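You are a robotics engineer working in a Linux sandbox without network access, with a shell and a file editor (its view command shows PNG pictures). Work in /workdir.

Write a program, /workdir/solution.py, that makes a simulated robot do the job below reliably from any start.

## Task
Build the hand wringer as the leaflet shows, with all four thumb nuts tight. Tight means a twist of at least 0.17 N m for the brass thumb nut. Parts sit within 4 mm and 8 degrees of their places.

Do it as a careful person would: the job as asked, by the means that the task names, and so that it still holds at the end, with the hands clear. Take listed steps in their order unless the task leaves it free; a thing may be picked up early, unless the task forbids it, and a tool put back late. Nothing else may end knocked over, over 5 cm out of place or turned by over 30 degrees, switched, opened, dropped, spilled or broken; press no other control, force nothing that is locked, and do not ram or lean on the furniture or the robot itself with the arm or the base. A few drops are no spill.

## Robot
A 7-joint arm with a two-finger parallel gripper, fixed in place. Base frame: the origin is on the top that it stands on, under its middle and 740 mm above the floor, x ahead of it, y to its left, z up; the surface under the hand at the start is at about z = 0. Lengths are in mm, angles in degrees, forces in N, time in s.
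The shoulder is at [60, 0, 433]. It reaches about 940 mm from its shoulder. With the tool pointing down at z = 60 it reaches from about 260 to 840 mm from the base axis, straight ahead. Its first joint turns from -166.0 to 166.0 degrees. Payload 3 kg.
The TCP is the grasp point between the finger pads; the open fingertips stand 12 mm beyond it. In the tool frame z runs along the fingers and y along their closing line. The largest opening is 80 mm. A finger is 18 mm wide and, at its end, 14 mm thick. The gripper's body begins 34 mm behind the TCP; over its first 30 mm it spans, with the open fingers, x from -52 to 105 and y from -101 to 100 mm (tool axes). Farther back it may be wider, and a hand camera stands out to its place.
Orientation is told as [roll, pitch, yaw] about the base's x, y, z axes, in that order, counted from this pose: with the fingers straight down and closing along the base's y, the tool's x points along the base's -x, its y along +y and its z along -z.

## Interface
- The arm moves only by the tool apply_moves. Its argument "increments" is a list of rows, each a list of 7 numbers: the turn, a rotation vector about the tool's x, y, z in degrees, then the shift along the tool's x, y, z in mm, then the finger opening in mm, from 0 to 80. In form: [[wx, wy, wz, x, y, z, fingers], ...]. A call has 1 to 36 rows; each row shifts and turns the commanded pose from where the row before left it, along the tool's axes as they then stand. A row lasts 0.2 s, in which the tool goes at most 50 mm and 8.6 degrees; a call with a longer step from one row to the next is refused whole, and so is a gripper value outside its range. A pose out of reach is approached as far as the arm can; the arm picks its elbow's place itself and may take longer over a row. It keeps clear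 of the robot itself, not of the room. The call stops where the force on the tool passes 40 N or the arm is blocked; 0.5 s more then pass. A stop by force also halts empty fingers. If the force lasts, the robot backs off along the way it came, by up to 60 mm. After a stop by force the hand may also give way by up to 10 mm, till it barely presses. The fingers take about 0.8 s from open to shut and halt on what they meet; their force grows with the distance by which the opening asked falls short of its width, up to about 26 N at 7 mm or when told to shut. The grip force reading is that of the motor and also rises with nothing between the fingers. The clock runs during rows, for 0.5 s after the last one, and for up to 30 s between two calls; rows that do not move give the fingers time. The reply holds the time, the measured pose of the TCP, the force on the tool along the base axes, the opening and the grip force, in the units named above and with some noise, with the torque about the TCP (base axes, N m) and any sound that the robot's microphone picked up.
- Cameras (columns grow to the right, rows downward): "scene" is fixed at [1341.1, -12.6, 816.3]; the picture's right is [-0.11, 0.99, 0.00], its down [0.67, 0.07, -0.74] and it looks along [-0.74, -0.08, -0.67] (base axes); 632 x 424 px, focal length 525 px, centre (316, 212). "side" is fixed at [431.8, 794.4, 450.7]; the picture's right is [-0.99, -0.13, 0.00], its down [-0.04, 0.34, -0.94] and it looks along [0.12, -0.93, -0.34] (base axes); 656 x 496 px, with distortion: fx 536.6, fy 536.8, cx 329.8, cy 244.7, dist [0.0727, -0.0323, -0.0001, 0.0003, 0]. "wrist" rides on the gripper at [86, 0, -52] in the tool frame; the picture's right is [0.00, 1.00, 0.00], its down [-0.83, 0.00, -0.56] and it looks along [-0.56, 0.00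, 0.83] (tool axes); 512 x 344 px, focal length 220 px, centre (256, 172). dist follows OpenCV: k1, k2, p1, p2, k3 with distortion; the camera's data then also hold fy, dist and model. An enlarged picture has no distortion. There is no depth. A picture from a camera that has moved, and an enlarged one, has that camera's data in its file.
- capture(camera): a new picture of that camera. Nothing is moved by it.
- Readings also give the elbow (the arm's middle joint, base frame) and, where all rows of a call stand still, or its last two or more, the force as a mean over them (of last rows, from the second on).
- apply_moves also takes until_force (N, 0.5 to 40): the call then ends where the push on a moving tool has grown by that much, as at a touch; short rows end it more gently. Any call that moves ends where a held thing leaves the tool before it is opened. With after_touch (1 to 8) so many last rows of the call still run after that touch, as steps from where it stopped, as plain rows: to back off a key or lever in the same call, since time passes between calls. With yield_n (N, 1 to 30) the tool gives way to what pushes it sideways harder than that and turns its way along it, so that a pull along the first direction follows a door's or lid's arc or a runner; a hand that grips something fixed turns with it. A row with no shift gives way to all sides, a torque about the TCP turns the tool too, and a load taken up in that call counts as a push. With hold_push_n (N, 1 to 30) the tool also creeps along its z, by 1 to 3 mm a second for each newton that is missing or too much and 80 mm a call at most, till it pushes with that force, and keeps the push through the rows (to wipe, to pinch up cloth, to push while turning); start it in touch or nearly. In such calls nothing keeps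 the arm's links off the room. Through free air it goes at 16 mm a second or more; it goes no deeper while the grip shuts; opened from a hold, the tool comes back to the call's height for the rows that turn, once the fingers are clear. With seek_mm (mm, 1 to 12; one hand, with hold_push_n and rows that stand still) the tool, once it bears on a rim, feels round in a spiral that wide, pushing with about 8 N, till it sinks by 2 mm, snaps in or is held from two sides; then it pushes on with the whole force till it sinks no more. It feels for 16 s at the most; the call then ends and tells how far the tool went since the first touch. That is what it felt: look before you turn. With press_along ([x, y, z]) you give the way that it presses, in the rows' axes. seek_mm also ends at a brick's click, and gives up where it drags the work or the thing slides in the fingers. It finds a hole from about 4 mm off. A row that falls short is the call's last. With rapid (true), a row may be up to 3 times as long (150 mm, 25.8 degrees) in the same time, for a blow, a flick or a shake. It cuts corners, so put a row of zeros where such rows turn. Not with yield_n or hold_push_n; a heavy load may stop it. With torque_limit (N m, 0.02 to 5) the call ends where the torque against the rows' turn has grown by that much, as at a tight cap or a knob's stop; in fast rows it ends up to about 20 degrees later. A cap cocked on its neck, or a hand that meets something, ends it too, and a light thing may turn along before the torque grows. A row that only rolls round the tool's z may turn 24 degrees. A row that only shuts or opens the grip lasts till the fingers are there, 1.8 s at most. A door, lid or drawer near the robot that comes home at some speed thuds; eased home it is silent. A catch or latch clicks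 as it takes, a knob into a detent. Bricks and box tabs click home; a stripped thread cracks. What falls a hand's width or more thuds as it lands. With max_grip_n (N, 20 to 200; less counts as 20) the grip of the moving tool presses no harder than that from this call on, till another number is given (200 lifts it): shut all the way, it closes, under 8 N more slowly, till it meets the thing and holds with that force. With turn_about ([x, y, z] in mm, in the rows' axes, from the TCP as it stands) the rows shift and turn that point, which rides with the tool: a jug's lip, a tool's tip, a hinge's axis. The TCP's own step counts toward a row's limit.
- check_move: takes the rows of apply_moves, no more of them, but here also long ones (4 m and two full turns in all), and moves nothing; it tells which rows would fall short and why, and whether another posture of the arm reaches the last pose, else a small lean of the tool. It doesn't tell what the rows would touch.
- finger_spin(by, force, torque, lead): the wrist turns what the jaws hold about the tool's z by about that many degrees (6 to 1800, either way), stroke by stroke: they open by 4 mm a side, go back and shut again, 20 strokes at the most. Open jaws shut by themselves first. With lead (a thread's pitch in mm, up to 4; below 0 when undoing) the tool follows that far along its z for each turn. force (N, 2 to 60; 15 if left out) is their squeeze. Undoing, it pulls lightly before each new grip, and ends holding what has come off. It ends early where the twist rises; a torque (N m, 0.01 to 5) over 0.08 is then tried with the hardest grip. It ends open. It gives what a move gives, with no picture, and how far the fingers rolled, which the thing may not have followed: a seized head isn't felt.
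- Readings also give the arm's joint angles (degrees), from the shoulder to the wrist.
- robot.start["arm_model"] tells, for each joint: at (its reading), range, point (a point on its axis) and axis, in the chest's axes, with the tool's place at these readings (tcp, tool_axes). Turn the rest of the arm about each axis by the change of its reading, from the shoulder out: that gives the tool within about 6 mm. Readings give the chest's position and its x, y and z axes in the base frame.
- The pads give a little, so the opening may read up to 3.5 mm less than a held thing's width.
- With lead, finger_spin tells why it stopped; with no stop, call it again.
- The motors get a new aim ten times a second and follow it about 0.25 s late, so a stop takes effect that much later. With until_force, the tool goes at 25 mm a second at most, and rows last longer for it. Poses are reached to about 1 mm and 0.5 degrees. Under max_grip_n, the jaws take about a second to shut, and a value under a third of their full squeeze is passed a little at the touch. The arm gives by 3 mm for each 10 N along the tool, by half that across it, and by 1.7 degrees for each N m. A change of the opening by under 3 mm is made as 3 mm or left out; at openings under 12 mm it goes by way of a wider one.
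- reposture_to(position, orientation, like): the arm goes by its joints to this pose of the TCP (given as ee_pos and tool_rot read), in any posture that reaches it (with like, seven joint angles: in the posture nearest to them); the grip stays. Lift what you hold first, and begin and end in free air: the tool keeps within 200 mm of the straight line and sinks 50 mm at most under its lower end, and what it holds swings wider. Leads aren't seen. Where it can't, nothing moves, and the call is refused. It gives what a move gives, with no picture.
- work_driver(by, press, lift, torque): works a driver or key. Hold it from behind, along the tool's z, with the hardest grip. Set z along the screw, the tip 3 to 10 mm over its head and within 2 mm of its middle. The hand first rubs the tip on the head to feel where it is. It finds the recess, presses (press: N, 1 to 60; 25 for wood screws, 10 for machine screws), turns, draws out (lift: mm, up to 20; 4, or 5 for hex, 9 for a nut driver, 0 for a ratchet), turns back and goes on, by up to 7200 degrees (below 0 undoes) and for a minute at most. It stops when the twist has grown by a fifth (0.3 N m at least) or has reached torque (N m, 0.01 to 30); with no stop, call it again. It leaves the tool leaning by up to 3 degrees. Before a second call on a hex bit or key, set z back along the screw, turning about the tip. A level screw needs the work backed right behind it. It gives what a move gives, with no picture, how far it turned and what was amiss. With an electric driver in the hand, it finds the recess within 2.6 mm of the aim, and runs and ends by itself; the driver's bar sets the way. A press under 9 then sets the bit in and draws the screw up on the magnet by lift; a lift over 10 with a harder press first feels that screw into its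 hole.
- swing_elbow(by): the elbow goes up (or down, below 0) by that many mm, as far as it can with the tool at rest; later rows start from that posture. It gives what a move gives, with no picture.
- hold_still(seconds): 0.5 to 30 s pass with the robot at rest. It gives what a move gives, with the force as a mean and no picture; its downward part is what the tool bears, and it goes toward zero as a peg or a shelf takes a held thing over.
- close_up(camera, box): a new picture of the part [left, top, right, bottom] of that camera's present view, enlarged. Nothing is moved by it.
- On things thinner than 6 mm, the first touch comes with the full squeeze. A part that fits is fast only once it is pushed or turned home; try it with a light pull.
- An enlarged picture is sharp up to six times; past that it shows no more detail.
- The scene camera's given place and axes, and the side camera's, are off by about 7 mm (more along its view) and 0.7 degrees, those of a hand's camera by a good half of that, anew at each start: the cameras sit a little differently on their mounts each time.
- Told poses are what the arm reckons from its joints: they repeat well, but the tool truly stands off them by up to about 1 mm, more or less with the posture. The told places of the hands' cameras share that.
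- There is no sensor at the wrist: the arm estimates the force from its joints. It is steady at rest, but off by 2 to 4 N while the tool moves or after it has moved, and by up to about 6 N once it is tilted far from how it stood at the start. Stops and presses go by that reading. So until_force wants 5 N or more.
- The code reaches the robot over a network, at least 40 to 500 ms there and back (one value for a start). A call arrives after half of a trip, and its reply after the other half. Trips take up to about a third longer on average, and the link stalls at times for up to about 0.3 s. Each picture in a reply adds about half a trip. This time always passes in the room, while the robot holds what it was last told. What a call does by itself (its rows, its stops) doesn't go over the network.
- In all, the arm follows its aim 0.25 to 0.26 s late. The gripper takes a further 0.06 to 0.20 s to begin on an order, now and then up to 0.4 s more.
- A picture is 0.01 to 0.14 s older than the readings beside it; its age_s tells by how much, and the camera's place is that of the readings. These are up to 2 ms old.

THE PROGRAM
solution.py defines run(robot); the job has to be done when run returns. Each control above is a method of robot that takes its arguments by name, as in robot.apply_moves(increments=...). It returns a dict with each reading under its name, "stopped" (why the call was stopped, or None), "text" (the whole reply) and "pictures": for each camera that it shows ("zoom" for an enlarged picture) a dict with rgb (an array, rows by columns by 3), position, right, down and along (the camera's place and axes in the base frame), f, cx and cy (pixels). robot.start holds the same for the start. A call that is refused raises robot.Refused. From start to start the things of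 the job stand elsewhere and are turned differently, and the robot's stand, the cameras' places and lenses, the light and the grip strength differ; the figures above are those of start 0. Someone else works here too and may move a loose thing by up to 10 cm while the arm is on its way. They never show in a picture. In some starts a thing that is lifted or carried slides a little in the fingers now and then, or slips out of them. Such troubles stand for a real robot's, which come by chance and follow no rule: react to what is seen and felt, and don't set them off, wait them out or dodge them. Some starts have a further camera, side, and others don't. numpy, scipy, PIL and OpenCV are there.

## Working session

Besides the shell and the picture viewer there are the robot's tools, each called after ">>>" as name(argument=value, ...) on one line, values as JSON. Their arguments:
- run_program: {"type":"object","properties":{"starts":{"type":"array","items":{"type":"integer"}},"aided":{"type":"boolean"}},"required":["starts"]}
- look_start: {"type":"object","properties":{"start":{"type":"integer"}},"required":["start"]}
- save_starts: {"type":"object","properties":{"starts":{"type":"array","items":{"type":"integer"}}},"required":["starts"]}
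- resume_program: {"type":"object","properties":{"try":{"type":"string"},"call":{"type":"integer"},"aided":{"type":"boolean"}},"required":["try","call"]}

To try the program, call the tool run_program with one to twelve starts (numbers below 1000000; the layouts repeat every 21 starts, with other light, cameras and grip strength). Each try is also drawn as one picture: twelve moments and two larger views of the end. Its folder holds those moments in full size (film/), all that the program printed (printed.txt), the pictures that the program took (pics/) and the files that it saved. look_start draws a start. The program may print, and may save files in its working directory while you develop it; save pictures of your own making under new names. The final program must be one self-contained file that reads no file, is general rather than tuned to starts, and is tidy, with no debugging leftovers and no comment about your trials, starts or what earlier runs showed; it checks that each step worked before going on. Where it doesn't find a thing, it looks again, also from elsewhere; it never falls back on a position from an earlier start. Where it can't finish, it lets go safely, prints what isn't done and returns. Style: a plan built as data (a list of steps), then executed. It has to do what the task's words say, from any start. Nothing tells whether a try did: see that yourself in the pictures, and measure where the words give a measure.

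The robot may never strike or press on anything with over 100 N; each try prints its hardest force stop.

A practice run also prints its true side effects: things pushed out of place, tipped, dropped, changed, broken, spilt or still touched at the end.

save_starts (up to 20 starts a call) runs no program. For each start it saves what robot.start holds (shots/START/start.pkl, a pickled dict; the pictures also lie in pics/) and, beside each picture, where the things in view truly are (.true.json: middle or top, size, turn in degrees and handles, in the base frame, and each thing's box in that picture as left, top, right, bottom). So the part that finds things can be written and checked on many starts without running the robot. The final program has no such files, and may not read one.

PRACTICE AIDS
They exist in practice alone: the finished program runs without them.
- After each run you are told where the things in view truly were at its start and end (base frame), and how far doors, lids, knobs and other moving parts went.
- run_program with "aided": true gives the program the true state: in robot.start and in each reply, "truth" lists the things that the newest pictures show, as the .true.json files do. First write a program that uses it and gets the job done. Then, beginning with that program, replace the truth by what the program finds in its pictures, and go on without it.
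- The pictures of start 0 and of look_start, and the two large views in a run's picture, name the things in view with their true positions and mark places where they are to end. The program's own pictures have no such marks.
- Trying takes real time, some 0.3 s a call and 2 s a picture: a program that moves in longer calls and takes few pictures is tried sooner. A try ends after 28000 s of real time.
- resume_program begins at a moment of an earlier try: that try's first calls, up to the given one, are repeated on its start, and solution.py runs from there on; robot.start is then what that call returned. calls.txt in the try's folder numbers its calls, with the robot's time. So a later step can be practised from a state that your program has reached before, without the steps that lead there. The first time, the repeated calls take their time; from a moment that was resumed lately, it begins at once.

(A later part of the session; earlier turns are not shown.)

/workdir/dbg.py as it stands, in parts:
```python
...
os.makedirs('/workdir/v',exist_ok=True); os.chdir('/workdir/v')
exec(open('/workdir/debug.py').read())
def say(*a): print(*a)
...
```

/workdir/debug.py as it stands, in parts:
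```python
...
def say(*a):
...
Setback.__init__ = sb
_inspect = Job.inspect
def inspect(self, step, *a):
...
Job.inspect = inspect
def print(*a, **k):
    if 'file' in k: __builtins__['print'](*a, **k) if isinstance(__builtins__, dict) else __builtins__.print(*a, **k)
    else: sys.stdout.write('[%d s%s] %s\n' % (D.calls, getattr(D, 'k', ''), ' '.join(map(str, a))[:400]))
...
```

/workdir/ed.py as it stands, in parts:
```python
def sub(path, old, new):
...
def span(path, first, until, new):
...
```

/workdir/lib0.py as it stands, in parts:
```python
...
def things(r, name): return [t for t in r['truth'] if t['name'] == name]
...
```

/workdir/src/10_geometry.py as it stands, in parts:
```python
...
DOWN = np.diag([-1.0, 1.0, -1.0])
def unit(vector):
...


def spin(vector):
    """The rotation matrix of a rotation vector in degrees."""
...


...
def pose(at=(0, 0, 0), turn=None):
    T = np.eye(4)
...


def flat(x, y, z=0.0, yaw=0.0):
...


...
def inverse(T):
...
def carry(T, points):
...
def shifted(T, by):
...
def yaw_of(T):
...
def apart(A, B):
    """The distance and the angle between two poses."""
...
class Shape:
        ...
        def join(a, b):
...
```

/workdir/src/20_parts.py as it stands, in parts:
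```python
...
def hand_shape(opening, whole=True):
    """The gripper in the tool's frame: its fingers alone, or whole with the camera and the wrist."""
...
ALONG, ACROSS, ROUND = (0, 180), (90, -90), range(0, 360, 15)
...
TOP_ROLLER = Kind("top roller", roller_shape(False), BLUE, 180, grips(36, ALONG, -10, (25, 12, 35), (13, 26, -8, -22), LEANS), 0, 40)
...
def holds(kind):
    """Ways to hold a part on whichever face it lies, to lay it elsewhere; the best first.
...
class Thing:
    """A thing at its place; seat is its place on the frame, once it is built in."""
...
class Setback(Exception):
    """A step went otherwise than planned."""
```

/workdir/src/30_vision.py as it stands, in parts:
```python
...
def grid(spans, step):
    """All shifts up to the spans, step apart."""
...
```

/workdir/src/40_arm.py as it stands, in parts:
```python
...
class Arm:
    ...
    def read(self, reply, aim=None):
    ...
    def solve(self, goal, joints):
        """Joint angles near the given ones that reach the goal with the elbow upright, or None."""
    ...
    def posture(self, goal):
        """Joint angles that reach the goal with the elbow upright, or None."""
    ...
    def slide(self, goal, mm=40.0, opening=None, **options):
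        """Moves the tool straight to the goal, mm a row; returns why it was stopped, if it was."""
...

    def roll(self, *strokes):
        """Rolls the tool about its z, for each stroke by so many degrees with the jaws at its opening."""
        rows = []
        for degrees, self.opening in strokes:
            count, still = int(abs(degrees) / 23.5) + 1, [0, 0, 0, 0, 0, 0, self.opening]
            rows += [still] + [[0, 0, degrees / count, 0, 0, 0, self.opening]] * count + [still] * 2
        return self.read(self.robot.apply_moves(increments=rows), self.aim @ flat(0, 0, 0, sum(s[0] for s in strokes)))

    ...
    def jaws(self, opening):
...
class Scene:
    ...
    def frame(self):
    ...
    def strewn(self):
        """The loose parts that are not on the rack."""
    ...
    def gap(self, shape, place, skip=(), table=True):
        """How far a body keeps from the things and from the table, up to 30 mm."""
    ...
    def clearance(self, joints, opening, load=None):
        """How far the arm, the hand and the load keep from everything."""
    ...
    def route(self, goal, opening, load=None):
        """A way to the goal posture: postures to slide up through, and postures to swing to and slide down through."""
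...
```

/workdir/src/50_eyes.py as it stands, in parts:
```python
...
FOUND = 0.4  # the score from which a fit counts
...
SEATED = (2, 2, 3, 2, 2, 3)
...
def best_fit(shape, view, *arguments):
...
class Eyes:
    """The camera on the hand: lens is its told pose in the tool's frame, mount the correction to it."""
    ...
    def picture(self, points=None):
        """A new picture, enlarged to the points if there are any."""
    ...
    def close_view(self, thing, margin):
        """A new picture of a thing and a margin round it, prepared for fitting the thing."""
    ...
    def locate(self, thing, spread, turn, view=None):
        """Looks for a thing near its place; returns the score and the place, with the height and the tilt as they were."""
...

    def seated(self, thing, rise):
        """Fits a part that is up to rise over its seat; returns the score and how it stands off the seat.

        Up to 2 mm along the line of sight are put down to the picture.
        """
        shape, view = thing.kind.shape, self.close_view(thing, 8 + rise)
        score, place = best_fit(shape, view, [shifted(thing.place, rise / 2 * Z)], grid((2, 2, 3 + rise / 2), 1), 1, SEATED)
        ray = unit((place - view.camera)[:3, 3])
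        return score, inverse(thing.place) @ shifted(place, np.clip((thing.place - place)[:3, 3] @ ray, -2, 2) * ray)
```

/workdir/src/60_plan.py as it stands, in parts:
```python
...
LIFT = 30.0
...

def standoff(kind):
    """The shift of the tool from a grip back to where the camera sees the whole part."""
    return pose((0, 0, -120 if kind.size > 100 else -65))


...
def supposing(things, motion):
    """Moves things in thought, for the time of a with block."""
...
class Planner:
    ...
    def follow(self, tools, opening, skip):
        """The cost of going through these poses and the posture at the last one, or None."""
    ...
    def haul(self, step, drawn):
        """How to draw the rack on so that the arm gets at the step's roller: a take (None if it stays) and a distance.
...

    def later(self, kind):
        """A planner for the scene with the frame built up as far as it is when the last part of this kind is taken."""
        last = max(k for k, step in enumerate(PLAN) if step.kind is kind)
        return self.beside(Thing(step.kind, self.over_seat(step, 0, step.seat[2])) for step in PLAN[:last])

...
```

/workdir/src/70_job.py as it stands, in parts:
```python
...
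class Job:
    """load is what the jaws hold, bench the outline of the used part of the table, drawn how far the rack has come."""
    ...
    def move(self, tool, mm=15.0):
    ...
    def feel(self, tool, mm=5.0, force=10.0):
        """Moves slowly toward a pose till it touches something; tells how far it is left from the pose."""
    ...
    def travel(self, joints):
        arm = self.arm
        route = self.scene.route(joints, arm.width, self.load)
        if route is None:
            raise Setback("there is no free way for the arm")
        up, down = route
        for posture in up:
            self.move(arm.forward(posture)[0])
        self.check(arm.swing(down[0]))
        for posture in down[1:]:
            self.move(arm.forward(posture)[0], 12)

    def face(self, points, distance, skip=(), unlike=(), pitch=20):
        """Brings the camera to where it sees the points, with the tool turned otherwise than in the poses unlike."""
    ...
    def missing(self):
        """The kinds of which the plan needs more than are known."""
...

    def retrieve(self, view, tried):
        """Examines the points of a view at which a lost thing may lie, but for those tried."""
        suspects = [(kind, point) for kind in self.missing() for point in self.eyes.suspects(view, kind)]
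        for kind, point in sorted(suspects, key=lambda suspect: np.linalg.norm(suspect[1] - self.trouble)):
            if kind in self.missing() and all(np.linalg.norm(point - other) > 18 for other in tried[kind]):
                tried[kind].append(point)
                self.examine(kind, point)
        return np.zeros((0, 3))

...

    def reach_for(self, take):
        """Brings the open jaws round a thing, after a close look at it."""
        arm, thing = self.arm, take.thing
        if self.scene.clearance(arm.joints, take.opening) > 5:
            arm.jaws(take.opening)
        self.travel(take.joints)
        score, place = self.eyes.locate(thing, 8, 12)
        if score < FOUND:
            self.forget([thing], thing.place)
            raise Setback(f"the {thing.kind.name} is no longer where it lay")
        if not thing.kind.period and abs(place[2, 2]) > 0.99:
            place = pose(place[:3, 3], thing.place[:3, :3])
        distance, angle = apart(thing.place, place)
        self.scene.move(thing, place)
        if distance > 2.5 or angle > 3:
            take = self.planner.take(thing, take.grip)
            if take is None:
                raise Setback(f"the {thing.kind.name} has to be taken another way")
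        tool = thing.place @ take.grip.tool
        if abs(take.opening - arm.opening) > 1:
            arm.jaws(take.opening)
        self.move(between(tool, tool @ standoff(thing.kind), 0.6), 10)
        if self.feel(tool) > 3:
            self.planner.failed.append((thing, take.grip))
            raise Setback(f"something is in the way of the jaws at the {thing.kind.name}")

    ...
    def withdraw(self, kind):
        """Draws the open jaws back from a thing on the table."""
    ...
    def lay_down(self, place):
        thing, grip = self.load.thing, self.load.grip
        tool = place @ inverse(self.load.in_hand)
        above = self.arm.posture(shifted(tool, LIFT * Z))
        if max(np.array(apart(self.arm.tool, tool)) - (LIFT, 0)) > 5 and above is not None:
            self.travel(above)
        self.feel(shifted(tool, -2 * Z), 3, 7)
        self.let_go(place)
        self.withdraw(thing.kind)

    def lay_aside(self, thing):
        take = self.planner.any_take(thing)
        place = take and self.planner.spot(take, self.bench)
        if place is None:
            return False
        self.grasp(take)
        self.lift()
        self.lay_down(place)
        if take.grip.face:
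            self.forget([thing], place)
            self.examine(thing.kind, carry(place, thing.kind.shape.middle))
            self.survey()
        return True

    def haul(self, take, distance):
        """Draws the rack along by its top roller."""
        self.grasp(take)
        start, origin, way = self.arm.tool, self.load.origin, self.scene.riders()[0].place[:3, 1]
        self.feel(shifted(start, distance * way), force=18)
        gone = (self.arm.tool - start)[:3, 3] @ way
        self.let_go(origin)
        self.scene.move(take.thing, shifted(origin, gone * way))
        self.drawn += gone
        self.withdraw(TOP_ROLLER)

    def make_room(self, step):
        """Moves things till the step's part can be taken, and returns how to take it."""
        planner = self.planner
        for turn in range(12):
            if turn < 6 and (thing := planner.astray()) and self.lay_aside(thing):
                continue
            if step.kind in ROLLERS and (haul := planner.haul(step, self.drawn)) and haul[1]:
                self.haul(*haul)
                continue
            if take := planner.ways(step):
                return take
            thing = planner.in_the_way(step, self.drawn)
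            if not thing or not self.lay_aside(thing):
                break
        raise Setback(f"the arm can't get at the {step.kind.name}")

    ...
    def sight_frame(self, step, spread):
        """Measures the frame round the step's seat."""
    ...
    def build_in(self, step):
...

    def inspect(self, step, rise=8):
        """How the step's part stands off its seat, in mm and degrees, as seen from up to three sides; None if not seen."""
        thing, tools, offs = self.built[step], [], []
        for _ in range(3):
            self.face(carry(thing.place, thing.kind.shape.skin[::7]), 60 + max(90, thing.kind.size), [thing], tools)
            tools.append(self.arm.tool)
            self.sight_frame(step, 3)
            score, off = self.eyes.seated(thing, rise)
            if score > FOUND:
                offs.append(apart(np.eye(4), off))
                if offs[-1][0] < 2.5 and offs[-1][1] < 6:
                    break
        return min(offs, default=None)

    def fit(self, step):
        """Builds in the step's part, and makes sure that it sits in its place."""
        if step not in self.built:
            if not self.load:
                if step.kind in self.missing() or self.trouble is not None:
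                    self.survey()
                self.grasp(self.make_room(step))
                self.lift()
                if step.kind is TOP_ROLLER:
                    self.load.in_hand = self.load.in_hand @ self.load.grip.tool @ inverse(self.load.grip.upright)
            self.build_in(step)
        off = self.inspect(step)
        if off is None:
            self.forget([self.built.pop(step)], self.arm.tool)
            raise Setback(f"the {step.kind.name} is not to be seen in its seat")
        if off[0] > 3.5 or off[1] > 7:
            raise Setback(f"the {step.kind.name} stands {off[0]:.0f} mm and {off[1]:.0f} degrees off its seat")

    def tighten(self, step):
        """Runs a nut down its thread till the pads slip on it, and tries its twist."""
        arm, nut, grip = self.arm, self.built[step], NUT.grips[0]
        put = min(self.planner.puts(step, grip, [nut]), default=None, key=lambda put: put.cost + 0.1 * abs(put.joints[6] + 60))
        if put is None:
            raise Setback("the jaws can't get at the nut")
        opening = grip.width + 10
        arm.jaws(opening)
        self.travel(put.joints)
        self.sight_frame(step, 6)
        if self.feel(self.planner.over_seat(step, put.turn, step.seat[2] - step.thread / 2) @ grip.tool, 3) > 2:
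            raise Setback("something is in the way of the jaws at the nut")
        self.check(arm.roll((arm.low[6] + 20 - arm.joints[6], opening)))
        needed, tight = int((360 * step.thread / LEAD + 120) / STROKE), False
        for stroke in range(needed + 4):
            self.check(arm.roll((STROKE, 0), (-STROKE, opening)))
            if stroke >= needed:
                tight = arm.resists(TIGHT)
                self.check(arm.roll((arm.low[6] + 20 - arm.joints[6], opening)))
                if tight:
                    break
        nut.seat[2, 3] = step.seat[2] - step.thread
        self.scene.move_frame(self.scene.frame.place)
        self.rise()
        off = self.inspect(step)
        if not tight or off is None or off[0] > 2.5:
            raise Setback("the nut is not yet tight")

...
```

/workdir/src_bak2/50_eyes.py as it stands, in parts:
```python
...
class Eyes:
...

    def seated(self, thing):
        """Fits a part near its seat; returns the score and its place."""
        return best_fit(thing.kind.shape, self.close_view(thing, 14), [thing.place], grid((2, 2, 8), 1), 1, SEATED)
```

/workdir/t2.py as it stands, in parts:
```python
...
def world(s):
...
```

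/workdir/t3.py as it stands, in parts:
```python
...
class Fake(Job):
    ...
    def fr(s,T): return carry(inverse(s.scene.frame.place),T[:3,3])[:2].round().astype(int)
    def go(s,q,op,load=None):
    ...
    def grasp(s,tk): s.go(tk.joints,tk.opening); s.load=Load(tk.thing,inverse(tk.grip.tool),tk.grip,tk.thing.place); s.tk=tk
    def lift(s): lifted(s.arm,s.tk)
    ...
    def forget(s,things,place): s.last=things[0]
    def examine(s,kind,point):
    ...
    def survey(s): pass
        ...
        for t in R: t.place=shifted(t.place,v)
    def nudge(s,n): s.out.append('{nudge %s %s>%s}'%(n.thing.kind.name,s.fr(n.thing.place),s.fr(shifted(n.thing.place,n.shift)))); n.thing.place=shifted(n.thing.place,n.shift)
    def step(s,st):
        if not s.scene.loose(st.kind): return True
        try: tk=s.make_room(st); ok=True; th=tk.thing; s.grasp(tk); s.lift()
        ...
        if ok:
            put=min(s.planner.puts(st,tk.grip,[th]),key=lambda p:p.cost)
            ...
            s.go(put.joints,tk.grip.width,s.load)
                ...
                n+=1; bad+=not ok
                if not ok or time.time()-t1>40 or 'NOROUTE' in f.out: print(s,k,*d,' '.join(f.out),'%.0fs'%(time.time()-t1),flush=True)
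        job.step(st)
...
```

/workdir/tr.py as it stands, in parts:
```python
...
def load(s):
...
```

```bash
cd /workdir && cat runs/036_start8/printed.txt | head -30; grep -n "STEP 4" runs/036_start8/trace.txt; awk '/STEP 4 /,/STEP 5 /' runs/036_start8/trace.txt | cut -c1-190 | head -70
```

```text
[68 s0] Setback: the drip tray has slipped out of the jaws.
[170 s3] Setback: the upper block is no longer where it lay.
[265 s4] Setback: the top roller doesn't go into its seat.
[336 s6] Setback: there is no free way for the arm.
[338 s6] Setback: there is no free way for the arm.
[344 s6] Setback: the upper block is no longer where it lay.
[511 s11] Setback: the thumb nut has slipped out of the jaws.
[579 s12] Setback: the thumb nut has slipped out of the jaws.
[730 s14] Setback: the thumb nut stands 7 mm and 1 degrees off its seat.
[743 s14] Setback: the thumb nut stands 7 mm and 1 degrees off its seat.
[756 s14] Setback: the thumb nut stands 7 mm and 1 degrees off its seat.
[769 s14] Setback: the thumb nut stands 7 mm and 1 degrees off its seat.
[782 s14] Setback: the thumb nut stands 6 mm and 1 degrees off its seat.
[795 s14] Setback: the thumb nut stands 6 mm and 1 degrees off its seat.
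[795 s14] GAVE UP
[796 s14] calls 796 real 1802
220:[227] STEP 4 top roller at (0, 0) real 521
[227] STEP 4 top roller at (0, 0) real 521
[228]    apply_moves 1  t419 [ 551.1 -265.8  310.7] [ -0.1  19.9 122.5] F [ 0.8 -1.  -0.4] w 47.7 g 0.1   
[229]    reposture_to 0  t421 [ 725.8 -317.6  158.6] [-13.9   0.1  36.6] F [ 1.3 -1.2  0.5] w 47.7 g 0.0   
[231] fit 83 top roller pic 69 score 0.87 at [ 703.82 -368.5    40.28] yaw 36.5 d [0.11 2.16 0.28] [-0.   -0.05 -0.08] 0.2s
[232]    apply_moves 5  t425 [ 731.8 -326.   112.6] [-13.9   0.1  36.6] F [ 1.9 -0.3 -0.2] w 47.7 g 0.0   
[233]    apply_moves 15 10.0 t428 [ 741.9 -340.1   42.4] [-13.9   0.1  36.6] F [ 1.7 -1.2 -0.9] w 47.7 g 0.2   
[234]    apply_moves 1  t430 [ 741.9 -340.    42.4] [-13.9   0.1  36.6] F [ 1.6 -1.1 -0.5] w 35.4 g 33.7   
[235]    apply_moves 12 18 t433 [ 774.7 -384.2   42.4] [-13.9  -0.1  36.6] F [-0.7 -0.1 -0.4] w 35.4 g 34.3   
[236]    apply_moves 1  t434 [ 774.7 -384.2   42.3] [-13.9  -0.1  36.6] F [-0.1 -1.  -0.5] w 41.6 g 0.0   
[237]    apply_moves 4 15 t435 [ 772.5 -380.8   61.2] [-13.9  -0.1  36.6] F [ 0.1 -1.4 -0.2] w 41.6 g 0.1   
[238]    apply_moves 7  t437 [ 758.2 -361.2  157.8] [-13.8  -0.1  36.6] F [ 2.4 -1.3 -1.7] w 41.6 g 0.0   
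[239]    apply_moves 1  t439 [ 758.5 -362.   158.4] [-13.9  -0.1  36.6] F [ 1.7 -1.4 -1.1] w 48.4 g 0.1   
[240]    reposture_to 0  t443 [ 706.5 -435.3  215.4] [   0.1   24.8 -143.6] F [ 1.4 -0.9 -2.4] w 48.4 g 0.1   
[241]    apply_moves 6  t445 [ 707.1 -435.2  153.8] [   0.2   24.8 -143.5] F [ 0.8  0.2 -0.5] w 48.4 g 0.1   
[243] fit 84 top roller pic 70 score 0.84 at [ 737.21 -412.     39.91] yaw 36.3 d [ 0.99  0.21 -0.09] [ 0.    0.01 -0.14] 0.1s
[244]    apply_moves 5  t448 [ 723.2 -422.3  109.9] [   0.2   24.8 -143.5] F [ 0.8  1.4 -2. ] w 48.4 g 0.0   
[245]    apply_moves 15 10.0 t452 [ 748.4 -404.1   44.8] [   0.2   24.8 -143.5] F [ 1.2 -0.7 -0.6] w 48.4 g 0.0   
[246]    apply_moves 1  t453 [ 748.  -404.1   45.4] [   0.1   24.8 -143.5] F [ 1.6 -1.  -0.1] w 35.6 g 34.3   
[247]    apply_moves 7 25 t455 [ 748.2 -403.6   75.8] [   0.1   24.8 -143.5] F [ 2.2  0.2 -3.2] w 35.6 g 34.0   
[248]    apply_moves 10  t458 [ 748.4 -403.7  215.1] [   0.    24.8 -143.5] F [ 1.4  1.3 -4.6] w 35.6 g 34.0   
[249]    reposture_to 0  t461 [ 546.8 -255.4  215.4] [  0.3  25.2 -45.4] F [ 1.5 -2.3 -2.9] w 35.6 g 34.1   
[250]    apply_moves 3  t462 [ 546.5 -255.5  188. ] [  0.3  25.2 -45.5] F [ 0.9  0.  -0.7] w 35.6 g 33.6   
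[252] fit 85 top roller pic 71 score 0.73 at [ 555.8  -264.85  182.2 ] yaw 134.1 d [-0.85 -0.11 -0.32] [ 0.04 -0.58 -0.34] 0.0s
[252] fit 86 top roller pic 71 score 0.76 at [ 556.14 -264.65  179.96] yaw 134.3 d [-0.95 -0.5  -2.56] [-0.14 -2.51 -0.1 ] 0.1s
[253] fit 87 frame pic 72 score 0.71 at [ 555.78 -265.19   -0.18] yaw 134.1 d [-0.24  0.59 -0.18] [-0.02 -0.04 -0.08] 0.3s
[254]    apply_moves 1  t465 [ 545.6 -255.1  185. ] [  0.3  24.5 -45.6] F [ 1.1  0.  -1.4] w 35.6 g 33.9   
[255]    apply_moves 7 10.0 t467 [ 546.2 -255.4  151.1] [  0.2  24.5 -45.6] F [ 1.4 -1.4 -2.6] w 35.6 g 33.6   
[257] fit 88 top roller pic 73 score 0.75 at [ 555.73 -264.92  145.71] yaw 134.1 d [-0.67 -0.05 -0.31] [-0.01 -0.49  0.03] 0.0s
[257] fit 89 top roller pic 73 score 0.79 at [ 555.92 -264.59  143.01] yaw 134.3 d [-0.57 -0.41 -3.01] [-0.08 -2.51  0.25] 0.1s
[258] fit 90 frame pic 74 score 0.74 at [ 555.7  -265.15    0.  ] yaw 134.2 d [0.09 0.03 0.  ] [-0.02 -0.04  0.08] 0.4s
[259]    apply_moves 2  t471 [ 546.5 -256.1  147.3] [ -0.1  22.3 -45.7] F [ 1.8 -0.8 -2.8] w 35.6 g 34.2   
[260]    apply_moves 9 12 t473 [ 546.5 -256.3  139.1] [ -0.1  22.3 -45.7] F [ 1.7 -1.7 -3.2] w 35.6 g 34.3   
[261]    apply_moves 13 12 t476 [ 547.1 -257.2  110.1] [ -0.1  20.4 -46. ] F [ 1.7 -0.7 -3.6] w 35.6 g 34.5 stopped in row 10: the force on the tool changed by as much as was asked  
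[262]    apply_moves 6 12 t477 [ 546.8 -256.6  107. ] [  0.1  21.1 -45.8] F [ 2.5 -0.5 -3. ] w 35.6 g 33.5 stopped in row 3: the force on the tool changed by as much as was asked  
[263]    apply_moves 5 12 t478 [ 546.6 -256.5  107. ] [  0.   21.1 -46. ] F [ 1.3 -0.9 -2.4] w 35.6 g 34.0 stopped in row 3: the force on the tool changed by as much as was asked  
[264]    apply_moves 5  t485 [ 545.5 -255.9   99.6] [  0.   23.  -45.6] F [ 2.2 -1.2 -2.7] w 35.6 g 34.1 stopped in row 5: it sank and bears again, or is held from two sides  
[265]    apply_moves 4 12 t486 [ 545.7 -256.    99.2] [  0.   23.  -45.6] F [ 2.4 -1.4 -2.6] w 35.6 g 34.0 stopped in row 3: the force on the tool changed by as much as was asked  
[265] SETBACK the top roller doesn't go into its seat
[266]    apply_moves 6 15 t488 [ 545.6 -256.6  123.8] [  0.2  22.5 -45.7] F [ 1.5 -1.1 -4.6] w 35.6 g 34.2   
[267]    apply_moves 7  t490 [ 545.1 -255.7  214.8] [  0.2  22.6 -45.6] F [ 2.6 -0.6 -2.7] w 35.6 g 34.0   
[268]    reposture_to 0  t491 [ 546.9 -256.   187.4] [  0.   25.1 -45.7] F [ 1.7 -1.8 -3.7] w 35.6 g 34.1   
[270] fit 91 top roller pic 75 score 0.38 at [ 555.19 -264.88  181.35] yaw 135.0 d [-0.09  0.13 -0.12] [-0.07  0.37  0.67] 0.0s
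[270] fit 92 top roller pic 75 score 0.77 at [ 556.04 -265.4   179.72] yaw 134.2 d [-1.15 -0.12 -1.7 ] [-0.06  6.87 -0.07] 0.1s
[271] fit 93 frame pic 76 score 0.71 at [ 555.5  -265.22   -0.04] yaw 134.2 d [ 0.09  0.19 -0.04] [-0.04 -0.03  0.  ] 0.4s
[272]    apply_moves 2  t494 [ 545.4 -257.3  186.6] [  0.1  29.5 -45.6] F [ 1.9 -1.3 -3.6] w 35.6 g 33.7   
[273]    apply_moves 7 10.0 t496 [ 546.1 -256.7  153.4] [  0.1  29.3 -45.6] F [ 1.5 -0.8 -4.2] w 35.6 g 33.8   
[275] fit 94 top roller pic 77 score 0.79 at [ 555.39 -265.53  145.84] yaw 134.3 d [-0.83  0.   -0.36] [-0.01  0.21  0.05] 0.0s
[275] fit 95 top roller pic 77 score 0.80 at [ 555.49 -265.62  145.73] yaw 134.3 d [-0.96 -0.   -0.47] [0.   0.02 0.05] 0.2s
[276] fit 96 frame pic 78 score 0.70 at [ 555.61 -265.15   -0.07] yaw 134.2 d [-0.03 -0.13 -0.07] [-0.04 -0.03  0.01] 0.4s
[277]    apply_moves 1  t500 [ 546.4 -256.6  149.5] [  0.1  29.4 -45.6] F [ 1.5 -0.8 -3.9] w 35.6 g 34.1   
[278]    apply_moves 10 12 t502 [ 545.4 -256.2  140.6] [  0.   29.5 -45.6] F [ 2.1  0.2 -3.3] w 35.6 g 34.0   
[279]    apply_moves 13 12 t505 [ 545.2 -256.1  115.6] [  0.   30.1 -45.8] F [ 1.4 -1.3 -1.4] w 35.6 g 34.1 stopped in row 9: the force on the tool changed by as much as was asked  
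[280]    apply_moves 7 12 t507 [ 546.2 -255.8   89.8] [ -0.1  28.8 -45.9] F [-1.1 -0.2  2.7] w 35.6 g 33.5   
[281]    apply_moves 1  t508 [ 546.2 -255.9   89.9] [ -0.1  28.8 -45.9] F [ 1.4 -1.8  0.5] w 40.7 g 0.2   
[282]    apply_moves 6 15 t510 [ 547.6 -255.9  114.5] [ -0.4  28.4 -46. ] F [ 0.2 -1.4 -0.3] w 40.7 g 0.0   
[283]    apply_moves 6  t512 [ 548.2 -255.4  198.9] [ -0.3  28.1 -45.5] F [ 3.2 -1.4  0.7] w 40.7 g 0.1   
[284]    reposture_to 0  t514 [ 550.7 -258.3  290.6] [  0.   19.8 -58.1] F [ 1.5 -0.9 -0.6] w 40.7 g 0.0   
[286] fit 97 frame pic 79 score 0.72 at [ 555.44 -265.04   -0.4 ] yaw 134.2 d [ 0.19  0.05 -0.4 ] [-0.02 -0.04 -0.07] 0.2s
[287] fit 98 top roller pic 80 score 0.81 at [ 555.3  -264.21   82.52] yaw 134.3 d [ 0.75 -0.51 -3.08] [-0.   -0.44  0.13] 0.2s
[287] inspect top roller at (0, 0) [0.69 0.46]
[287] STEP 5 upper block at (-112, 0) real 647
```

```bash
cd /workdir && awk '/STEP 6 /,/STEP 7 /' runs/036_start8/trace.txt | cut -c1-190 | head -50; awk '/STEP 5 /,/STEP 6 /' runs/036_start8/trace.txt | cut -c1-190 | tail -8; cat v/o2.txt
```

```text
[320] STEP 6 upper block at (112, 0) real 693
[321]    apply_moves 1  t562 [ 620.7 -351.2  217.9] [  -0.1   20.1 -151.2] F [0.7 0.7 0.5] w 46.0 g 0.0   
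[322]    reposture_to 0  t564 [500.4 -79.6 215. ] [  0.    0.  -79.1] F [ 2.4 -0.3 -1.1] w 46.0 g 0.0   
[323]    apply_moves 12  t567 [501.3 -79.4  82.3] [ -0.1   0.1 -79.3] F [ 1.4  0.9 -0.1] w 46.0 g 0.0   
[325] fit 109 upper block pic 90 score 0.85 at [500.5  -79.86   0.34] yaw -79.3 d [ 0.51 -0.28  0.34] [-0.04 -0.16  0.2 ] 0.1s
[326]    apply_moves 3  t570 [500.6 -79.8  56.1] [ -0.1   0.1 -79.3] F [ 2.1  0.5 -0.3] w 46.0 g 0.1   
[327]    apply_moves 8 10.0 t572 [500.9 -79.9  16.7] [ -0.1   0.1 -79.3] F [ 1.3 -0.7 -0.2] w 46.0 g 0.2   
[328]    apply_moves 1  t573 [500.9 -79.9  16.6] [ -0.1   0.1 -79.3] F [ 1.4 -0.7 -0.1] w 33.4 g 33.9   
[329]    apply_moves 7 25 t575 [501.  -79.8  47.1] [ -0.1   0.1 -79.3] F [ 1.2 -0.5 -2.2] w 33.4 g 33.8   
[330]    apply_moves 36 7 t583 [497.7 -80.2  39. ] [  -0.2    0.  -115.1] F [ 0.8 -0.5 -1. ] w 33.4 g 33.7   
[331]    apply_moves 36 7 t591 [492.8 -81.1  32.1] [  -0.2    0.1 -151.1] F [ 1.9 -0.1  1.7] w 33.4 g 34.2   
[332]    apply_moves 36 7 t594 [494.8 -81.1  30.5] [   0.1   -0.4 -160.9] F [ 2.1 -0.8  0.4] w 33.4 g 34.3 stopped in row 13: the force on the tool changed by as much as was asked  
[333]    apply_moves 36 7 t596 [496.  -80.6  30.9] [  -0.2   -0.7 -161.9] F [ 2.3 -0.7  1.6] w 33.4 g 33.9 stopped in row 4: the force on the tool changed by as much as was asked  
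[334]    apply_moves 1  t597 [495.9 -80.6  30.9] [  -0.2   -0.7 -161.9] F [ 1.7 -0.7  1.3] w 39.4 g 0.1   
[335]    apply_moves 4 15 t598 [496.1 -80.3  51.1] [  -0.2   -0.7 -161.9] F [ 1.5 -1.6  0.3] w 39.4 g 0.1   
[336]    apply_moves 4  t600 [495.8 -80.1  95.8] [  -0.3   -0.6 -161.9] F [ 0.3 -0.2 -1. ] w 39.4 g 0.0   
[336] SETBACK there is no free way for the arm
[337]    apply_moves 5 15 t602 [495.3 -80.2 120.9] [  -0.3   -0.7 -161.9] F [ 0.6 -1.7 -1.8] w 39.4 g 0.1   
[338]    apply_moves 1  t603 [495.6 -80.  121.3] [  -0.3   -0.7 -161.9] F [ 0.6 -1.6 -1.4] w 34.3 g 0.1   
[338] SETBACK there is no free way for the arm
[339]    apply_moves 6 15 t605 [495.6 -79.8 146. ] [  -0.3   -0.7 -161.9] F [ 0.8 -0.3 -0.8] w 34.3 g 0.1   
[340]    apply_moves 1  t606 [495.5 -80.1 145.9] [  -0.3   -0.7 -161.9] F [ 0.7 -0.5 -0.7] w 34.3 g 0.0   
[341]    reposture_to 0  t611 [484.5 -83.9 215. ] [ 0.1  0.1 44.2] F [ 2.1  0.3 -0.2] w 34.3 g 0.1   
[342]    apply_moves 11  t614 [484.5 -83.5  83.4] [ 0.1  0.2 44.1] F [ 1.8 -0.7 -0.4] w 34.3 g 0.0   
[344] fit 110 upper block pic 91 score 0.19 at [477.4  -76.52  -0.05] yaw 139.6 d [ 9.78  0.17 -0.05] [-0.01 -0.    5.5 ] 0.1s
[344] SETBACK the upper block is no longer where it lay
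[345]    apply_moves 6 15 t617 [484.4 -83.3 107.9] [ 0.1  0.2 44.1] F [ 2.3  0.  -0.1] w 34.3 g 0.1   
[346]    reposture_to 0  t619 [431.1 -70.1 258.3] [ 0.1 19.8 82.2] F [ 1.1 -0.7 -0.4] w 34.3 g 0.0   
[349] fit 111 upper block pic 93 score 0.88 at [492.12 -74.04   0.14] yaw 12.5 d [4.35 1.14 0.14] [ 0.04 -0.09 12.52] 0.3s
[350]    apply_moves 1  t622 [431.5 -69.9 258.3] [ 0.1 19.8 82.1] F [ 1.1 -0.7 -0.4] w 34.3 g 0.1   
[351]    reposture_to 0  t626 [492.5 -73.9  83.6] [  0.    0.  -77.7] F [ 0.4 -0.5  0.1] w 34.3 g 0.1   
[353] fit 112 upper block pic 94 score 0.83 at [491.87 -74.96   0.06] yaw 12.7 d [-0.44 -0.84  0.06] [-0.08  0.06  0.15] 0.1s
[354]    apply_moves 3  t629 [492.  -75.1  57.2] [  0.    0.  -77.6] F [-0.5 -0.3 -0.4] w 34.3 g 0.0   
[355]    apply_moves 8 10.0 t631 [492.3 -75.   18.8] [  0.   -0.1 -77.6] F [1.6 0.9 0. ] w 34.3 g 0.0   
[356]    apply_moves 1  t632 [492.3 -75.   18.7] [  0.   -0.1 -77.5] F [1.7 1.  0.1] w 22.0 g 34.1   
[357]    apply_moves 7 25 t634 [492.6 -74.7  48.6] [  0.    0.  -77.5] F [ 1.7  0.7 -0.3] w 22.0 g 33.9   
[358]    apply_moves 12  t638 [492.5 -75.1 215.5] [  0.    0.  -77.6] F [ 1.1 -1.2 -1.5] w 22.0 g 33.9   
[359]    reposture_to 0  t642 [ 477.9 -184.9  214.8] [ 0.1 -0.1 43.9] F [ 0.9 -1.2 -0.8] w 22.0 g 33.1   
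[360]    apply_moves 3  t643 [ 478.3 -184.8  184.1] [ 0.1 -0.1 43.9] F [ 1.8 -2.3  0.4] w 22.0 g 33.8   
[362] fit 113 upper block pic 95 score 0.83 at [ 479.1  -183.39  165.96] yaw 133.9 d [ 0.72 -1.21  0.48] [-0.16 -0.09  0.03] 0.0s
[362] fit 114 upper block pic 95 score 0.84 at [ 479.13 -183.35  165.95] yaw 133.9 d [ 0.73 -1.25  0.48] [-0.22 -0.12  0.03] 0.2s
[363] fit 115 frame pic 96 score 0.86 at [ 555.17 -266.03    0.34] yaw 134.2 d [-0.44  1.19  0.34] [ 0.09 -0.06  0.06] 0.4s
[364]    apply_moves 1  t646 [ 477.4 -186.9  180.9] [ 0.1 -0.1 43.9] F [ 1.8 -2.2  0.5] w 22.0 g 34.1   
[365]    apply_moves 7 10.0 t648 [ 478.2 -186.7  150.2] [ 0.1 -0.1 43.9] F [ 1.5 -0.2 -0.1] w 22.0 g 33.9   
[367] fit 116 upper block pic 97 score 0.71 at [ 478.68 -185.49  132.17] yaw 134.0 d [-0.01 -0.34 -0.25] [0.14 0.06 0.04] 0.0s
[367] fit 117 upper block pic 97 score 0.71 at [ 478.77 -185.4   132.09] yaw 134.0 d [-0.   -0.46 -0.33] [0.1  0.05 0.06] 0.2s
[368] fit 118 frame pic 98 score 0.84 at [ 555.5  -265.66    0.13] yaw 134.2 d [ 0.03 -0.49  0.13] [ 0.   -0.01  0.04] 0.2s
[369]    apply_moves 1  t651 [ 478.1 -186.9  146.2] [ 0.1 -0.1 43.9] F [ 1.6 -0.3  0. ] w 22.0 g 33.8   
[370]    apply_moves 10 12 t654 [ 477.4 -186.5  137.2] [ 0.1 -0.1 43.9] F [ 3.1 -1.5  1. ] w 22.0 g 34.3   
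[371]    apply_moves 6 12 t656 [ 477.3 -186.5  114.1] [ 0.1 -0.1 43.9] F [ 1.7 -0.7  2.8] w 22.0 g 33.4   
[314]    apply_moves 1  t552 [ 634.  -344.3  114.2] [   0.1    0.  -135.8] F [ 0.2 -0.4 -0.6] w 27.9 g 0.1   
[315]    apply_moves 6 15 t554 [ 634.4 -344.2  139.1] [   0.1    0.  -135.8] F [ 0.5 -0.8 -0.8] w 27.9 g 0.1   
[316]    apply_moves 5  t556 [ 634.4 -344.   199.7] [   0.1    0.  -135.9] F [ 1.5 -1.4  0.1] w 27.9 g 0.1   
[317]    reposture_to 0  t558 [ 620.6 -351.3  218.1] [  -0.1   20.1 -151.3] F [0.8 0.5 0.6] w 27.9 g 0.1   
[319] fit 107 frame pic 88 score 0.75 at [ 555.72 -264.88    0.49] yaw 134.1 d [0.18 0.33 0.49] [-0.03 -0.06 -0.05] 0.3s
[320] fit 108 upper block pic 89 score 0.85 at [ 634.06 -345.01   95.7 ] yaw -44.8 d [-0.04  0.55 -2.68] [-0.16  0.33  1.13] 0.2s
[320] inspect upper block at (-112, 0) [0.26 1.19]
[320] STEP 6 upper block at (112, 0) real 693
# 0 13 0
1 10 0 [171  28] YOKE![171  28] notake 5s
# 1 26 1
2 11 1 [142 170] THUMB NUT![142 170] notake 7s
# 2 39 2
# 3 52 2
# 4 65 2
# 5 78 2
6 8 0 [ 361 -102] RUBBER BUFFER![ 361 -102] notake 13s
# 6 91 3
# 7 104 3
# 8 117 3
# 9 130 3
# 10 143 3
11 12 0 [286 203] THUMB NUT![286 203] notake 9s
# 11 156 4
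Traceback (most recent call last):
  File "/workdir/t3.py", line 63, in <module>
    if s2.kind is st.kind: ok&=f.step(s2)
                               ~~~~~~^^^^
  File "/workdir/t3.py", line 33, in step
    try: tk=s.make_room(st); ok=True; th=tk.thing; s.grasp(tk); s.lift()
            ~~~~~~~~~~~^^^^
  File "<string>", line 293, in make_room
  File "<string>", line 271, in lay_aside
  File "/workdir/t3.py", line 16, in lay_down
    q=s.arm.posture(shifted(place@g.tool,LIFT*Z)); s.go(q,g.width,s.load); t.place=place; s.load=None
                                                   ~~~~^^^^^^^^^^^^^^^^^^
  File "/workdir/t3.py", line 11, in go
    s.arm.joints=q; s.arm.tool=s.arm.forward(q)[0]
                               ~~~~~~~~~~~~~^^^
  File "<string>", line 37, in forward
TypeError: 'NoneType' object is not subscriptable
```

```bash
cd /workdir && cp -r src src_bak6 && cat > /tmp/e.py <<'EOF'
from ed import *
sub('60_plan.py','''def standoff(kind):''','''class Nudge(NamedTuple):
    """How a thing is slid under the shut finger tips: the tool's pose on it, the shift and the posture above it."""
    tool: np.ndarray
    shift: np.ndarray
    joints: np.ndarray


def standoff(kind):''')
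sub('60_plan.py','''    def later(self, kind):''','''    def nudge(self, thing):
        """How to slide a hemmed-in thing along the table to where it can be taken, or None."""
        shape, scene, tools, options = thing.kind.shape, self.scene, [], []
        skin = carry(thing.place, shape.skin)
        top = skin[skin[:, 2] > skin[:, 2].max() - 0.5]
        middle = top.mean(0)
        end = top[np.linalg.norm(top - middle, axis=1).argmax()] - middle
        for share, pitch, roll, yaw in itertools.product((0, 0.4, -0.4, 0.8, -0.8), (0, 20, -20, 40), (0, 15, -15), ROUND):
            axes = spin(yaw * Z) @ DOWN @ spin((roll, pitch, 0))
            tips = grid((1, 1, 0), 1) * (9, 14, 0) @ axes.T + 12 * axes[:, 2]
            tool = pose(middle + share * end - tips[tips[:, 2] < tips[:, 2].min() + 0.5].mean(0), axes)
            if len(tools) < 60 and (gap := scene.gap(hand_shape(0), tool, [thing])) > 2.5:
                tools += [(abs(pitch) + 2 * abs(roll) + 40 * abs(share) + 3 * max(0, 8 - gap), tool)]
        room = min(3, scene.gap(shape, thing.place, [thing], table=False) - 0.5)
        for bearing in range(0, 360, 20):
            able = [tool for _, tool in sorted(tools, key=lambda pair: pair[0])]
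            for distance in range(10, 101, 10):
                shift = distance * spin(bearing * Z) @ X
                able = [tool for tool in able if scene.gap(hand_shape(0), shifted(tool, shift), [thing]) > 2.5]
                if not able or scene.gap(shape, shifted(thing.place, shift), [thing], table=False) < room:
                    break
                if distance % 20 == 0:
                    options.append((distance, shift, able))
        for choice in (thing.kind.grips, holds(thing.kind)):
            for distance, shift, able in sorted(options, key=lambda option: option[0]):
                with supposing([thing], pose(0.7 * shift)):
                    take = next(filter(None, (self.take(thing, grip) for grip in choice)), None)
                with supposing([thing], pose(shift)):
                    take = take and self.take(thing, take.grip)
                for tool in able if take else ():
                    way = self.follow([shifted(tool, shift), tool, *(tool @ pose(-back * Z) for back in (20, 40, 65))], 0, [thing])
                    if way:
                        return Nudge(tool, shift, way[1])
        return None

    def later(self, kind):''')
span('70_job.py','''    def reach_for(self, take):''','''        if distance > 2.5 or angle > 3:''','''    def go_over(self, thing, joints, opening):
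        """Brings the hand over a thing and takes a close look at it; tells how far off it was, in mm and degrees."""
        if self.scene.clearance(self.arm.joints, opening) > 5:
            self.arm.jaws(opening)
        self.travel(joints)
        score, place = self.eyes.locate(thing, 8, 12)
        if score < FOUND:
            self.forget([thing], thing.place)
            raise Setback(f"the {thing.kind.name} is no longer where it lay")
        if not thing.kind.period and abs(place[2, 2]) > 0.99:
            place = pose(place[:3, 3], thing.place[:3, :3])
        off = apart(thing.place, place)
        self.scene.move(thing, place)
        return off

    def reach_for(self, take):
        """Brings the open jaws round a thing."""
        arm, thing = self.arm, take.thing
        distance, angle = self.go_over(thing, take.joints, take.opening)
''')
span('70_job.py','''        above = self.arm.posture(shifted(tool, LIFT * Z))''','''        self.feel(shifted(tool, -2 * Z), 3, 7)''','''        if max(np.array(apart(self.arm.tool, tool)) - (LIFT, 0)) > 5:
            joints = self.arm.posture(tool)
            self.travel(None if joints is None else self.arm.solve(shifted(tool, LIFT * Z), joints))
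''')
sub('70_job.py','''        route = self.scene.route(joints, arm.width, self.load)
''','''        route = None if joints is None else self.scene.route(joints, arm.width, self.load)
''')
span('70_job.py','''        if take.grip.face:
            self.forget([thing], place)''','''    def haul(self, take, distance):''','''        if take.grip.face:
            self.find_anew(thing)
        return True

    def nudge(self, thing):
        """Slides a hemmed-in thing to where it can be taken; tells whether there is a way to."""
        nudge = self.planner.nudge(thing)
        if nudge is None:
            return False
        if self.go_over(thing, nudge.joints, 0)[0] < 3:
            self.arm.jaws(0)
            self.feel(shifted(nudge.tool, 6 * Z))
            self.feel(shifted(nudge.tool, -2 * Z), 2, 6)
            self.arm.drag(nudge.shift)
            thing.place = shifted(thing.place, nudge.shift)
            self.feel(shifted(self.arm.tool, 6 * Z), force=15)
            self.withdraw(thing.kind)
            self.find_anew(thing)
        return True

''')
sub('70_job.py','''    def retrieve(self, view, tried):''','''    def find_anew(self, thing):
        """Looks how a thing has come to lie."""
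        self.forget([thing], thing.place)
        self.examine(thing.kind, carry(thing.place, thing.kind.shape.middle))
        self.survey()

    def retrieve(self, view, tried):''')
sub('70_job.py','''            if not thing or not self.lay_aside(thing):
                break''','''            if not (thing and self.lay_aside(thing)) and not any(self.nudge(t) for t in self.scene.strewn() if t.kind is step.kind):
                break''')
sub('40_arm.py','''    def roll(self, *strokes):''','''    def drag(self, shift):
        """Moves the tool by a shift while it presses down lightly."""
        self.slide(shifted(self.tool, shift), 4, hold_push_n=6, press_along=(-self.tool[2, :3]).tolist())
        self.aim = self.tool

    def roll(self, *strokes):''')
span('70_job.py','''    def inspect(self, step, rise=8):''','''    def tighten(self, step):''','''    def inspect(self, step, thing, play=3.5):
        """Whether a part sits in its seat to within play mm, as seen from up to three sides."""
        tools, sits = [], False
        for _ in range(3):
            self.face(carry(thing.place, thing.kind.shape.skin[::7]), 60 + max(90, thing.kind.size), [thing], tools)
            tools.append(self.arm.tool)
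            self.sight_frame(step, 3)
            score, off = self.eyes.seated(thing, 8)
            distance, angle = apart(np.eye(4), off)
            if score > FOUND and distance < play and angle < 7:
                return True
        return False

    def has_fallen_in(self, step):
        """Whether a part that was lost near its seat lies in it."""
        thing = Thing(step.kind, self.scene.frame.place @ flat(*step.seat), flat(*step.seat))
        if step.kind in self.missing() and self.trouble is not None and np.linalg.norm((self.trouble - thing.place[:3, 3])[:2]) < 60:
            self.scene.things.append(thing)
            try:
                if self.inspect(step, thing):
                    self.built[step] = thing
            finally:
                if step not in self.built:
                    self.scene.things.remove(thing)
        return step in self.built

    def fit(self, step):
        """Builds in the step's part, and makes sure that it sits in its place."""
        if step not in self.built and not self.load:
            if self.has_fallen_in(step):
                return
            if step.kind in self.missing() or self.trouble is not None:
                self.survey()
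            self.grasp(self.make_room(step))
            self.lift()
            if step.kind is TOP_ROLLER:
                self.load.in_hand = self.load.in_hand @ self.load.grip.tool @ inverse(self.load.grip.upright)
        if self.load:
            self.build_in(step)
        thing = self.built[step]
        if not self.inspect(step, thing):
            self.forget([self.built.pop(step)], thing.place)
            raise Setback(f"the {step.kind.name} doesn't sit in its seat")

''')
sub('70_job.py','''        off = self.inspect(step)
        if not tight or off is None or off[0] > 2.5:''','''        if not tight or not self.inspect(step, nut, 2.5):''')
sub('70_job.py','''            score, off = self.eyes.seated(thing, 8)
            distance, angle = apart(np.eye(4), off)
''','''            score, distance, angle = self.eyes.seated(thing)
''')
sub('70_job.py','''        tools, sits = [], False
''','''        tools = []
''')
span('50_eyes.py','''    def seated(self, thing, rise):''',None,'''    def seated(self, thing):
        """Fits a part that is in its seat or a little over it; returns the score and how far it is off, in mm and degrees.

        Up to 2 mm along the line of sight are put down to the picture.
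        """
        view = self.close_view(thing, 16)
        score, place = best_fit(thing.kind.shape, view, [shifted(thing.place, 4 * Z)], grid((2, 2, 7), 1), 1, SEATED)
        ray = unit((place - view.camera)[:3, 3])
        return score, *apart(thing.place, shifted(place, np.clip((thing.place - place)[:3, 3] @ ray, -2, 2) * ray))
''')
s=open('/workdir/debug.py').read()
a=s.index('_inspect = Job.inspect'); b=s.index('def print(')
s=s[:a]+'''_seated = Eyes.seated
def seated(self, thing):
    r = _seated(self, thing); say('inspect', thing.kind.name, np.array(r)); return r
Eyes.seated = seated
'''+s[b:]
open('/workdir/debug.py','w').write(s)
s=open('/workdir/t3.py').read()
s=s.replace('''q=s.arm.posture(shifted(place@g.tool,LIFT*Z));''','''q=s.arm.solve(shifted(place@g.tool,LIFT*Z),s.arm.posture(place@g.tool));''')
a=s.index('    def nudge(s,n)'); b=s.index('    def step(')
s=s[:a]+'''    def nudge(s,t):
        t0=time.time(); n=s.planner.nudge(t)
        if n is None: s.out.append('{nonudge %.0fs}'%(time.time()-t0)); return False
        s.out.append('{nudge %s %s>%s %.0fs}'%(t.kind.name,s.fr(t.place),s.fr(shifted(t.place,n.shift)),time.time()-t0)); s.go(n.joints,0); t.place=shifted(t.place,n.shift); return True
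'''+s[b:]
s=s.replace("or 'NOROUTE' in f.out:","or 'NOROUTE' in f.out or 'nudge' in ''.join(f.out):")
open('/workdir/t3.py','w').write(s)
EOF
cd /workdir && python3 /tmp/e.py 2>&1 || (cp /tmp/e.py e_tmp.py && python3 e_tmp.py); cat dev.py
```

```text
import pickle, json, glob, sys, time
for _f in ('10_geometry','20_parts','30_vision','40_arm','50_eyes','60_plan','70_job'): exec(open(f'/workdir/src/{_f}.py').read())
from mont import mont
np.set_printoptions(precision=2,suppress=True,linewidth=170)
def draw(view, shape, T, im=None, col=(255,0,255), sc=1):
    if im is None: im=cv2.resize(np.ascontiguousarray(view.rgb[:,:,::-1]),None,fx=sc,fy=sc,interpolation=cv2.INTER_CUBIC); im=(255*(im/255.)**0.7).astype(np.uint8)
    p,px,n=view.outline(shape,T)
    for u in px: cv2.circle(im,tuple(int(v) for v in np.round(((u+.5)*sc-.5)*16)),12,col,-1,cv2.LINE_AA,4)
    return im
def dimfit(make, dims, views, to_camera, sigma, dsig=1.0, reach=10, rounds=10, x=None, fixed=()):
    """dev: like adjust, with the dims free too"""
    names=[n for n in dims if n not in fixed]; sigma=np.r_[sigma,[dsig]*len(names)]; n0=len(sigma)-len(names)
    x=np.r_[np.zeros(n0) if x is None else x, np.zeros(len(names))]
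    def mk(x): return make(**{**dims,**{n:dims[n]+v for n,v in zip(names,x[n0:])}})
    for width in np.r_[np.geomspace(reach/2,0.9,rounds),0.9,0.9]:
        N,b=np.diag(1/sigma**2),-x/sigma**2; sh=mk(x); shs=[mk(x+1e-4*e) for e in np.eye(len(x))[n0:]]; st=[]
        for k,v in enumerate(views):
            T=to_camera(x[:n0],k); keep,P,px,nr=v.outline(sh,T)
            if len(P)<4: st.append((0,0)); continue
            off,w=v.ridges(px,nr,int(2.5*width)+1); fo=(w*(np.abs(off)<1.5)).max(1).mean()
            w=w*np.exp(-.5*(off/width)**2); tot=w.sum(1); miss=(w*off).sum(1)/(tot+1e-6); tr=tot/(tot+.3)/(1+width)**2
            J=[((v.pixels(carry(to_camera(x[:n0]+e,k),P))-px)*nr).sum(1)*100 for e in .01*np.eye(n0)]
            for s2 in shs:
                P2=s2.edges(inverse(T)[:3,3])[0]
                J.append(((v.pixels(carry(T,P2[keep]))-px)*nr).sum(1)*1e4 if len(P2)==len(keep) else 0*miss)
            J=np.stack(J,1); N+=J.T@(J*tr[:,None]); b+=J.T@(miss*tr); st.append((round(fo,2),round(float(np.sqrt((miss**2*tr).sum()/tr.sum())),2)))
        x+=np.linalg.solve(N,b)
    sd=np.sqrt(np.diag(np.linalg.inv(N)))
    print(' '.join(f'{n}={dims[n]+v:.2f}({s:.2f})' for n,v,s in zip(names,x[n0:],sd[n0:]))); print([(round(float(a),2),b) for a,b in st])
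    return x[:n0], mk(x)
def pic(run, n):
    f=sorted((x for x in glob.glob(f'/workdir/runs/{run}/pics/*.png') if int(x.split('/')[-1].split('_')[0])>0),key=lambda x:int(x.split('/')[-1].split('_')[0]))[n]
    d=json.load(open(f[:-4]+'.json')); d['rgb']=cv2.imread(f)[:,:,::-1].copy(); return d
```

```bash
cd /workdir && ls e_tmp.py 2>/dev/null; grep -c nudge src/60_plan.py src/70_job.py; export OMP_NUM_THREADS=1 OPENBLAS_NUM_THREADS=1; (nohup python3 t3.py drop "range(0,21)" 2 > v/o2.txt 2>&1 &); cat > /tmp/l13.py <<'EOF'
import sys; sys.path.insert(0,'/workdir')
from t2 import *
for s in (13,):
    arm,sc,pl=world(s)
    I=inverse(sc.frame.place)
    for t in sc.things[1:]: print(t.kind.name, t.place[:3,3].round(), round(yaw_of(t.place)), 'frame', carry(I,t.place[:3,3]).round(), round(yaw_of(I@t.place)), 'r',np.linalg.norm(t.place[:2,3]-(60,0)).round())
EOF
python3 /tmp/l13.py
```

```text
src/60_plan.py:1
src/70_job.py:9
leaflet [ 473. -403.    0.] 135 frame [-36. 164.   0.] 4 r 577.0
frame [ 574. -268.    0.] 131 frame [0. 0. 0.] 0 r 580.0
drip tray [243.  91.   0.] -148 frame [488.  14.   0.] 81 r 204.0
crank roller [ 810. -424.   40.] -120 frame [-273.  -76.   40.] 109 r 862.0
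top roller [ 748. -389.   40.] -120 frame [-205.  -52.   40.] 109 r 790.0
lower block [559.  62.   0.] 100 frame [ 259. -205.    0.] -31 r 503.0
upper block [336. -51.   0.] 99 frame [320.  37.   0.] -32 r 281.0
rubber buffer [426. 163.   0.] 0 frame [ 422. -171.    0.] -131 r 401.0
yoke [414. -44.   0.] -112 frame [274. -26.   0.] 117 r 357.0
feed board [ 744. -125.    0.] 134 frame [  -4. -222.    0.] 3 r 695.0
lower block [533.  -6.   0.] 152 frame [ 225. -141.    0.] 21 r 473.0
upper block [468.  83.   0.] 147 frame [ 334. -150.    0.] 16 r 416.0
rubber buffer [406.  44.   0.] 0 frame [346. -78.   0.] -131 r 349.0
yoke [ 351. -219.    0.] -141 frame [183. 136.   0.] 88 r 364.0
feed board [ 659. -160.    0.] 135 frame [  26. -135.    0.] 4 r 620.0
thumb nut [ 309. -140.    0.] 0 frame [270. 116.   0.] -131 r 286.0
thumb nut [347.  24.   0.] 0 frame [369. -20.   0.] -131 r 288.0
rack [ 779. -407.    0.] 60 frame [-239.  -64.    0.] -71 r 826.0
```

>>> look_start(start=13)

```text
t: 0.0
ee_pos: [298.5, -382.0, 302.1]
tool_rot: [0.1, 0.0, -0.1]
wrist_force: [0.0, 0.0, 0.0]
wrist_torque: [0.0, 0.0, 0.0]
width: 79.9
gripper_force: 0.0
joint angles: [-56.9, -4.8, -1.2, 145.6, -0.1, 39.3, -57.9]
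elbow: [89.0, -47.9, 755.0]
chest position: [-0.1, 0.0, 433.0]
chest axes: [[1.0, 0.0004, 0.0], [-0.0004, 1.0, 0.0], [0.0, 0.0, 1.0]]
pictures: runs/042_start13/pics/000_scene.png, runs/042_start13/pics/000_wrist.png, runs/042_start13/pics/000_side.png
```

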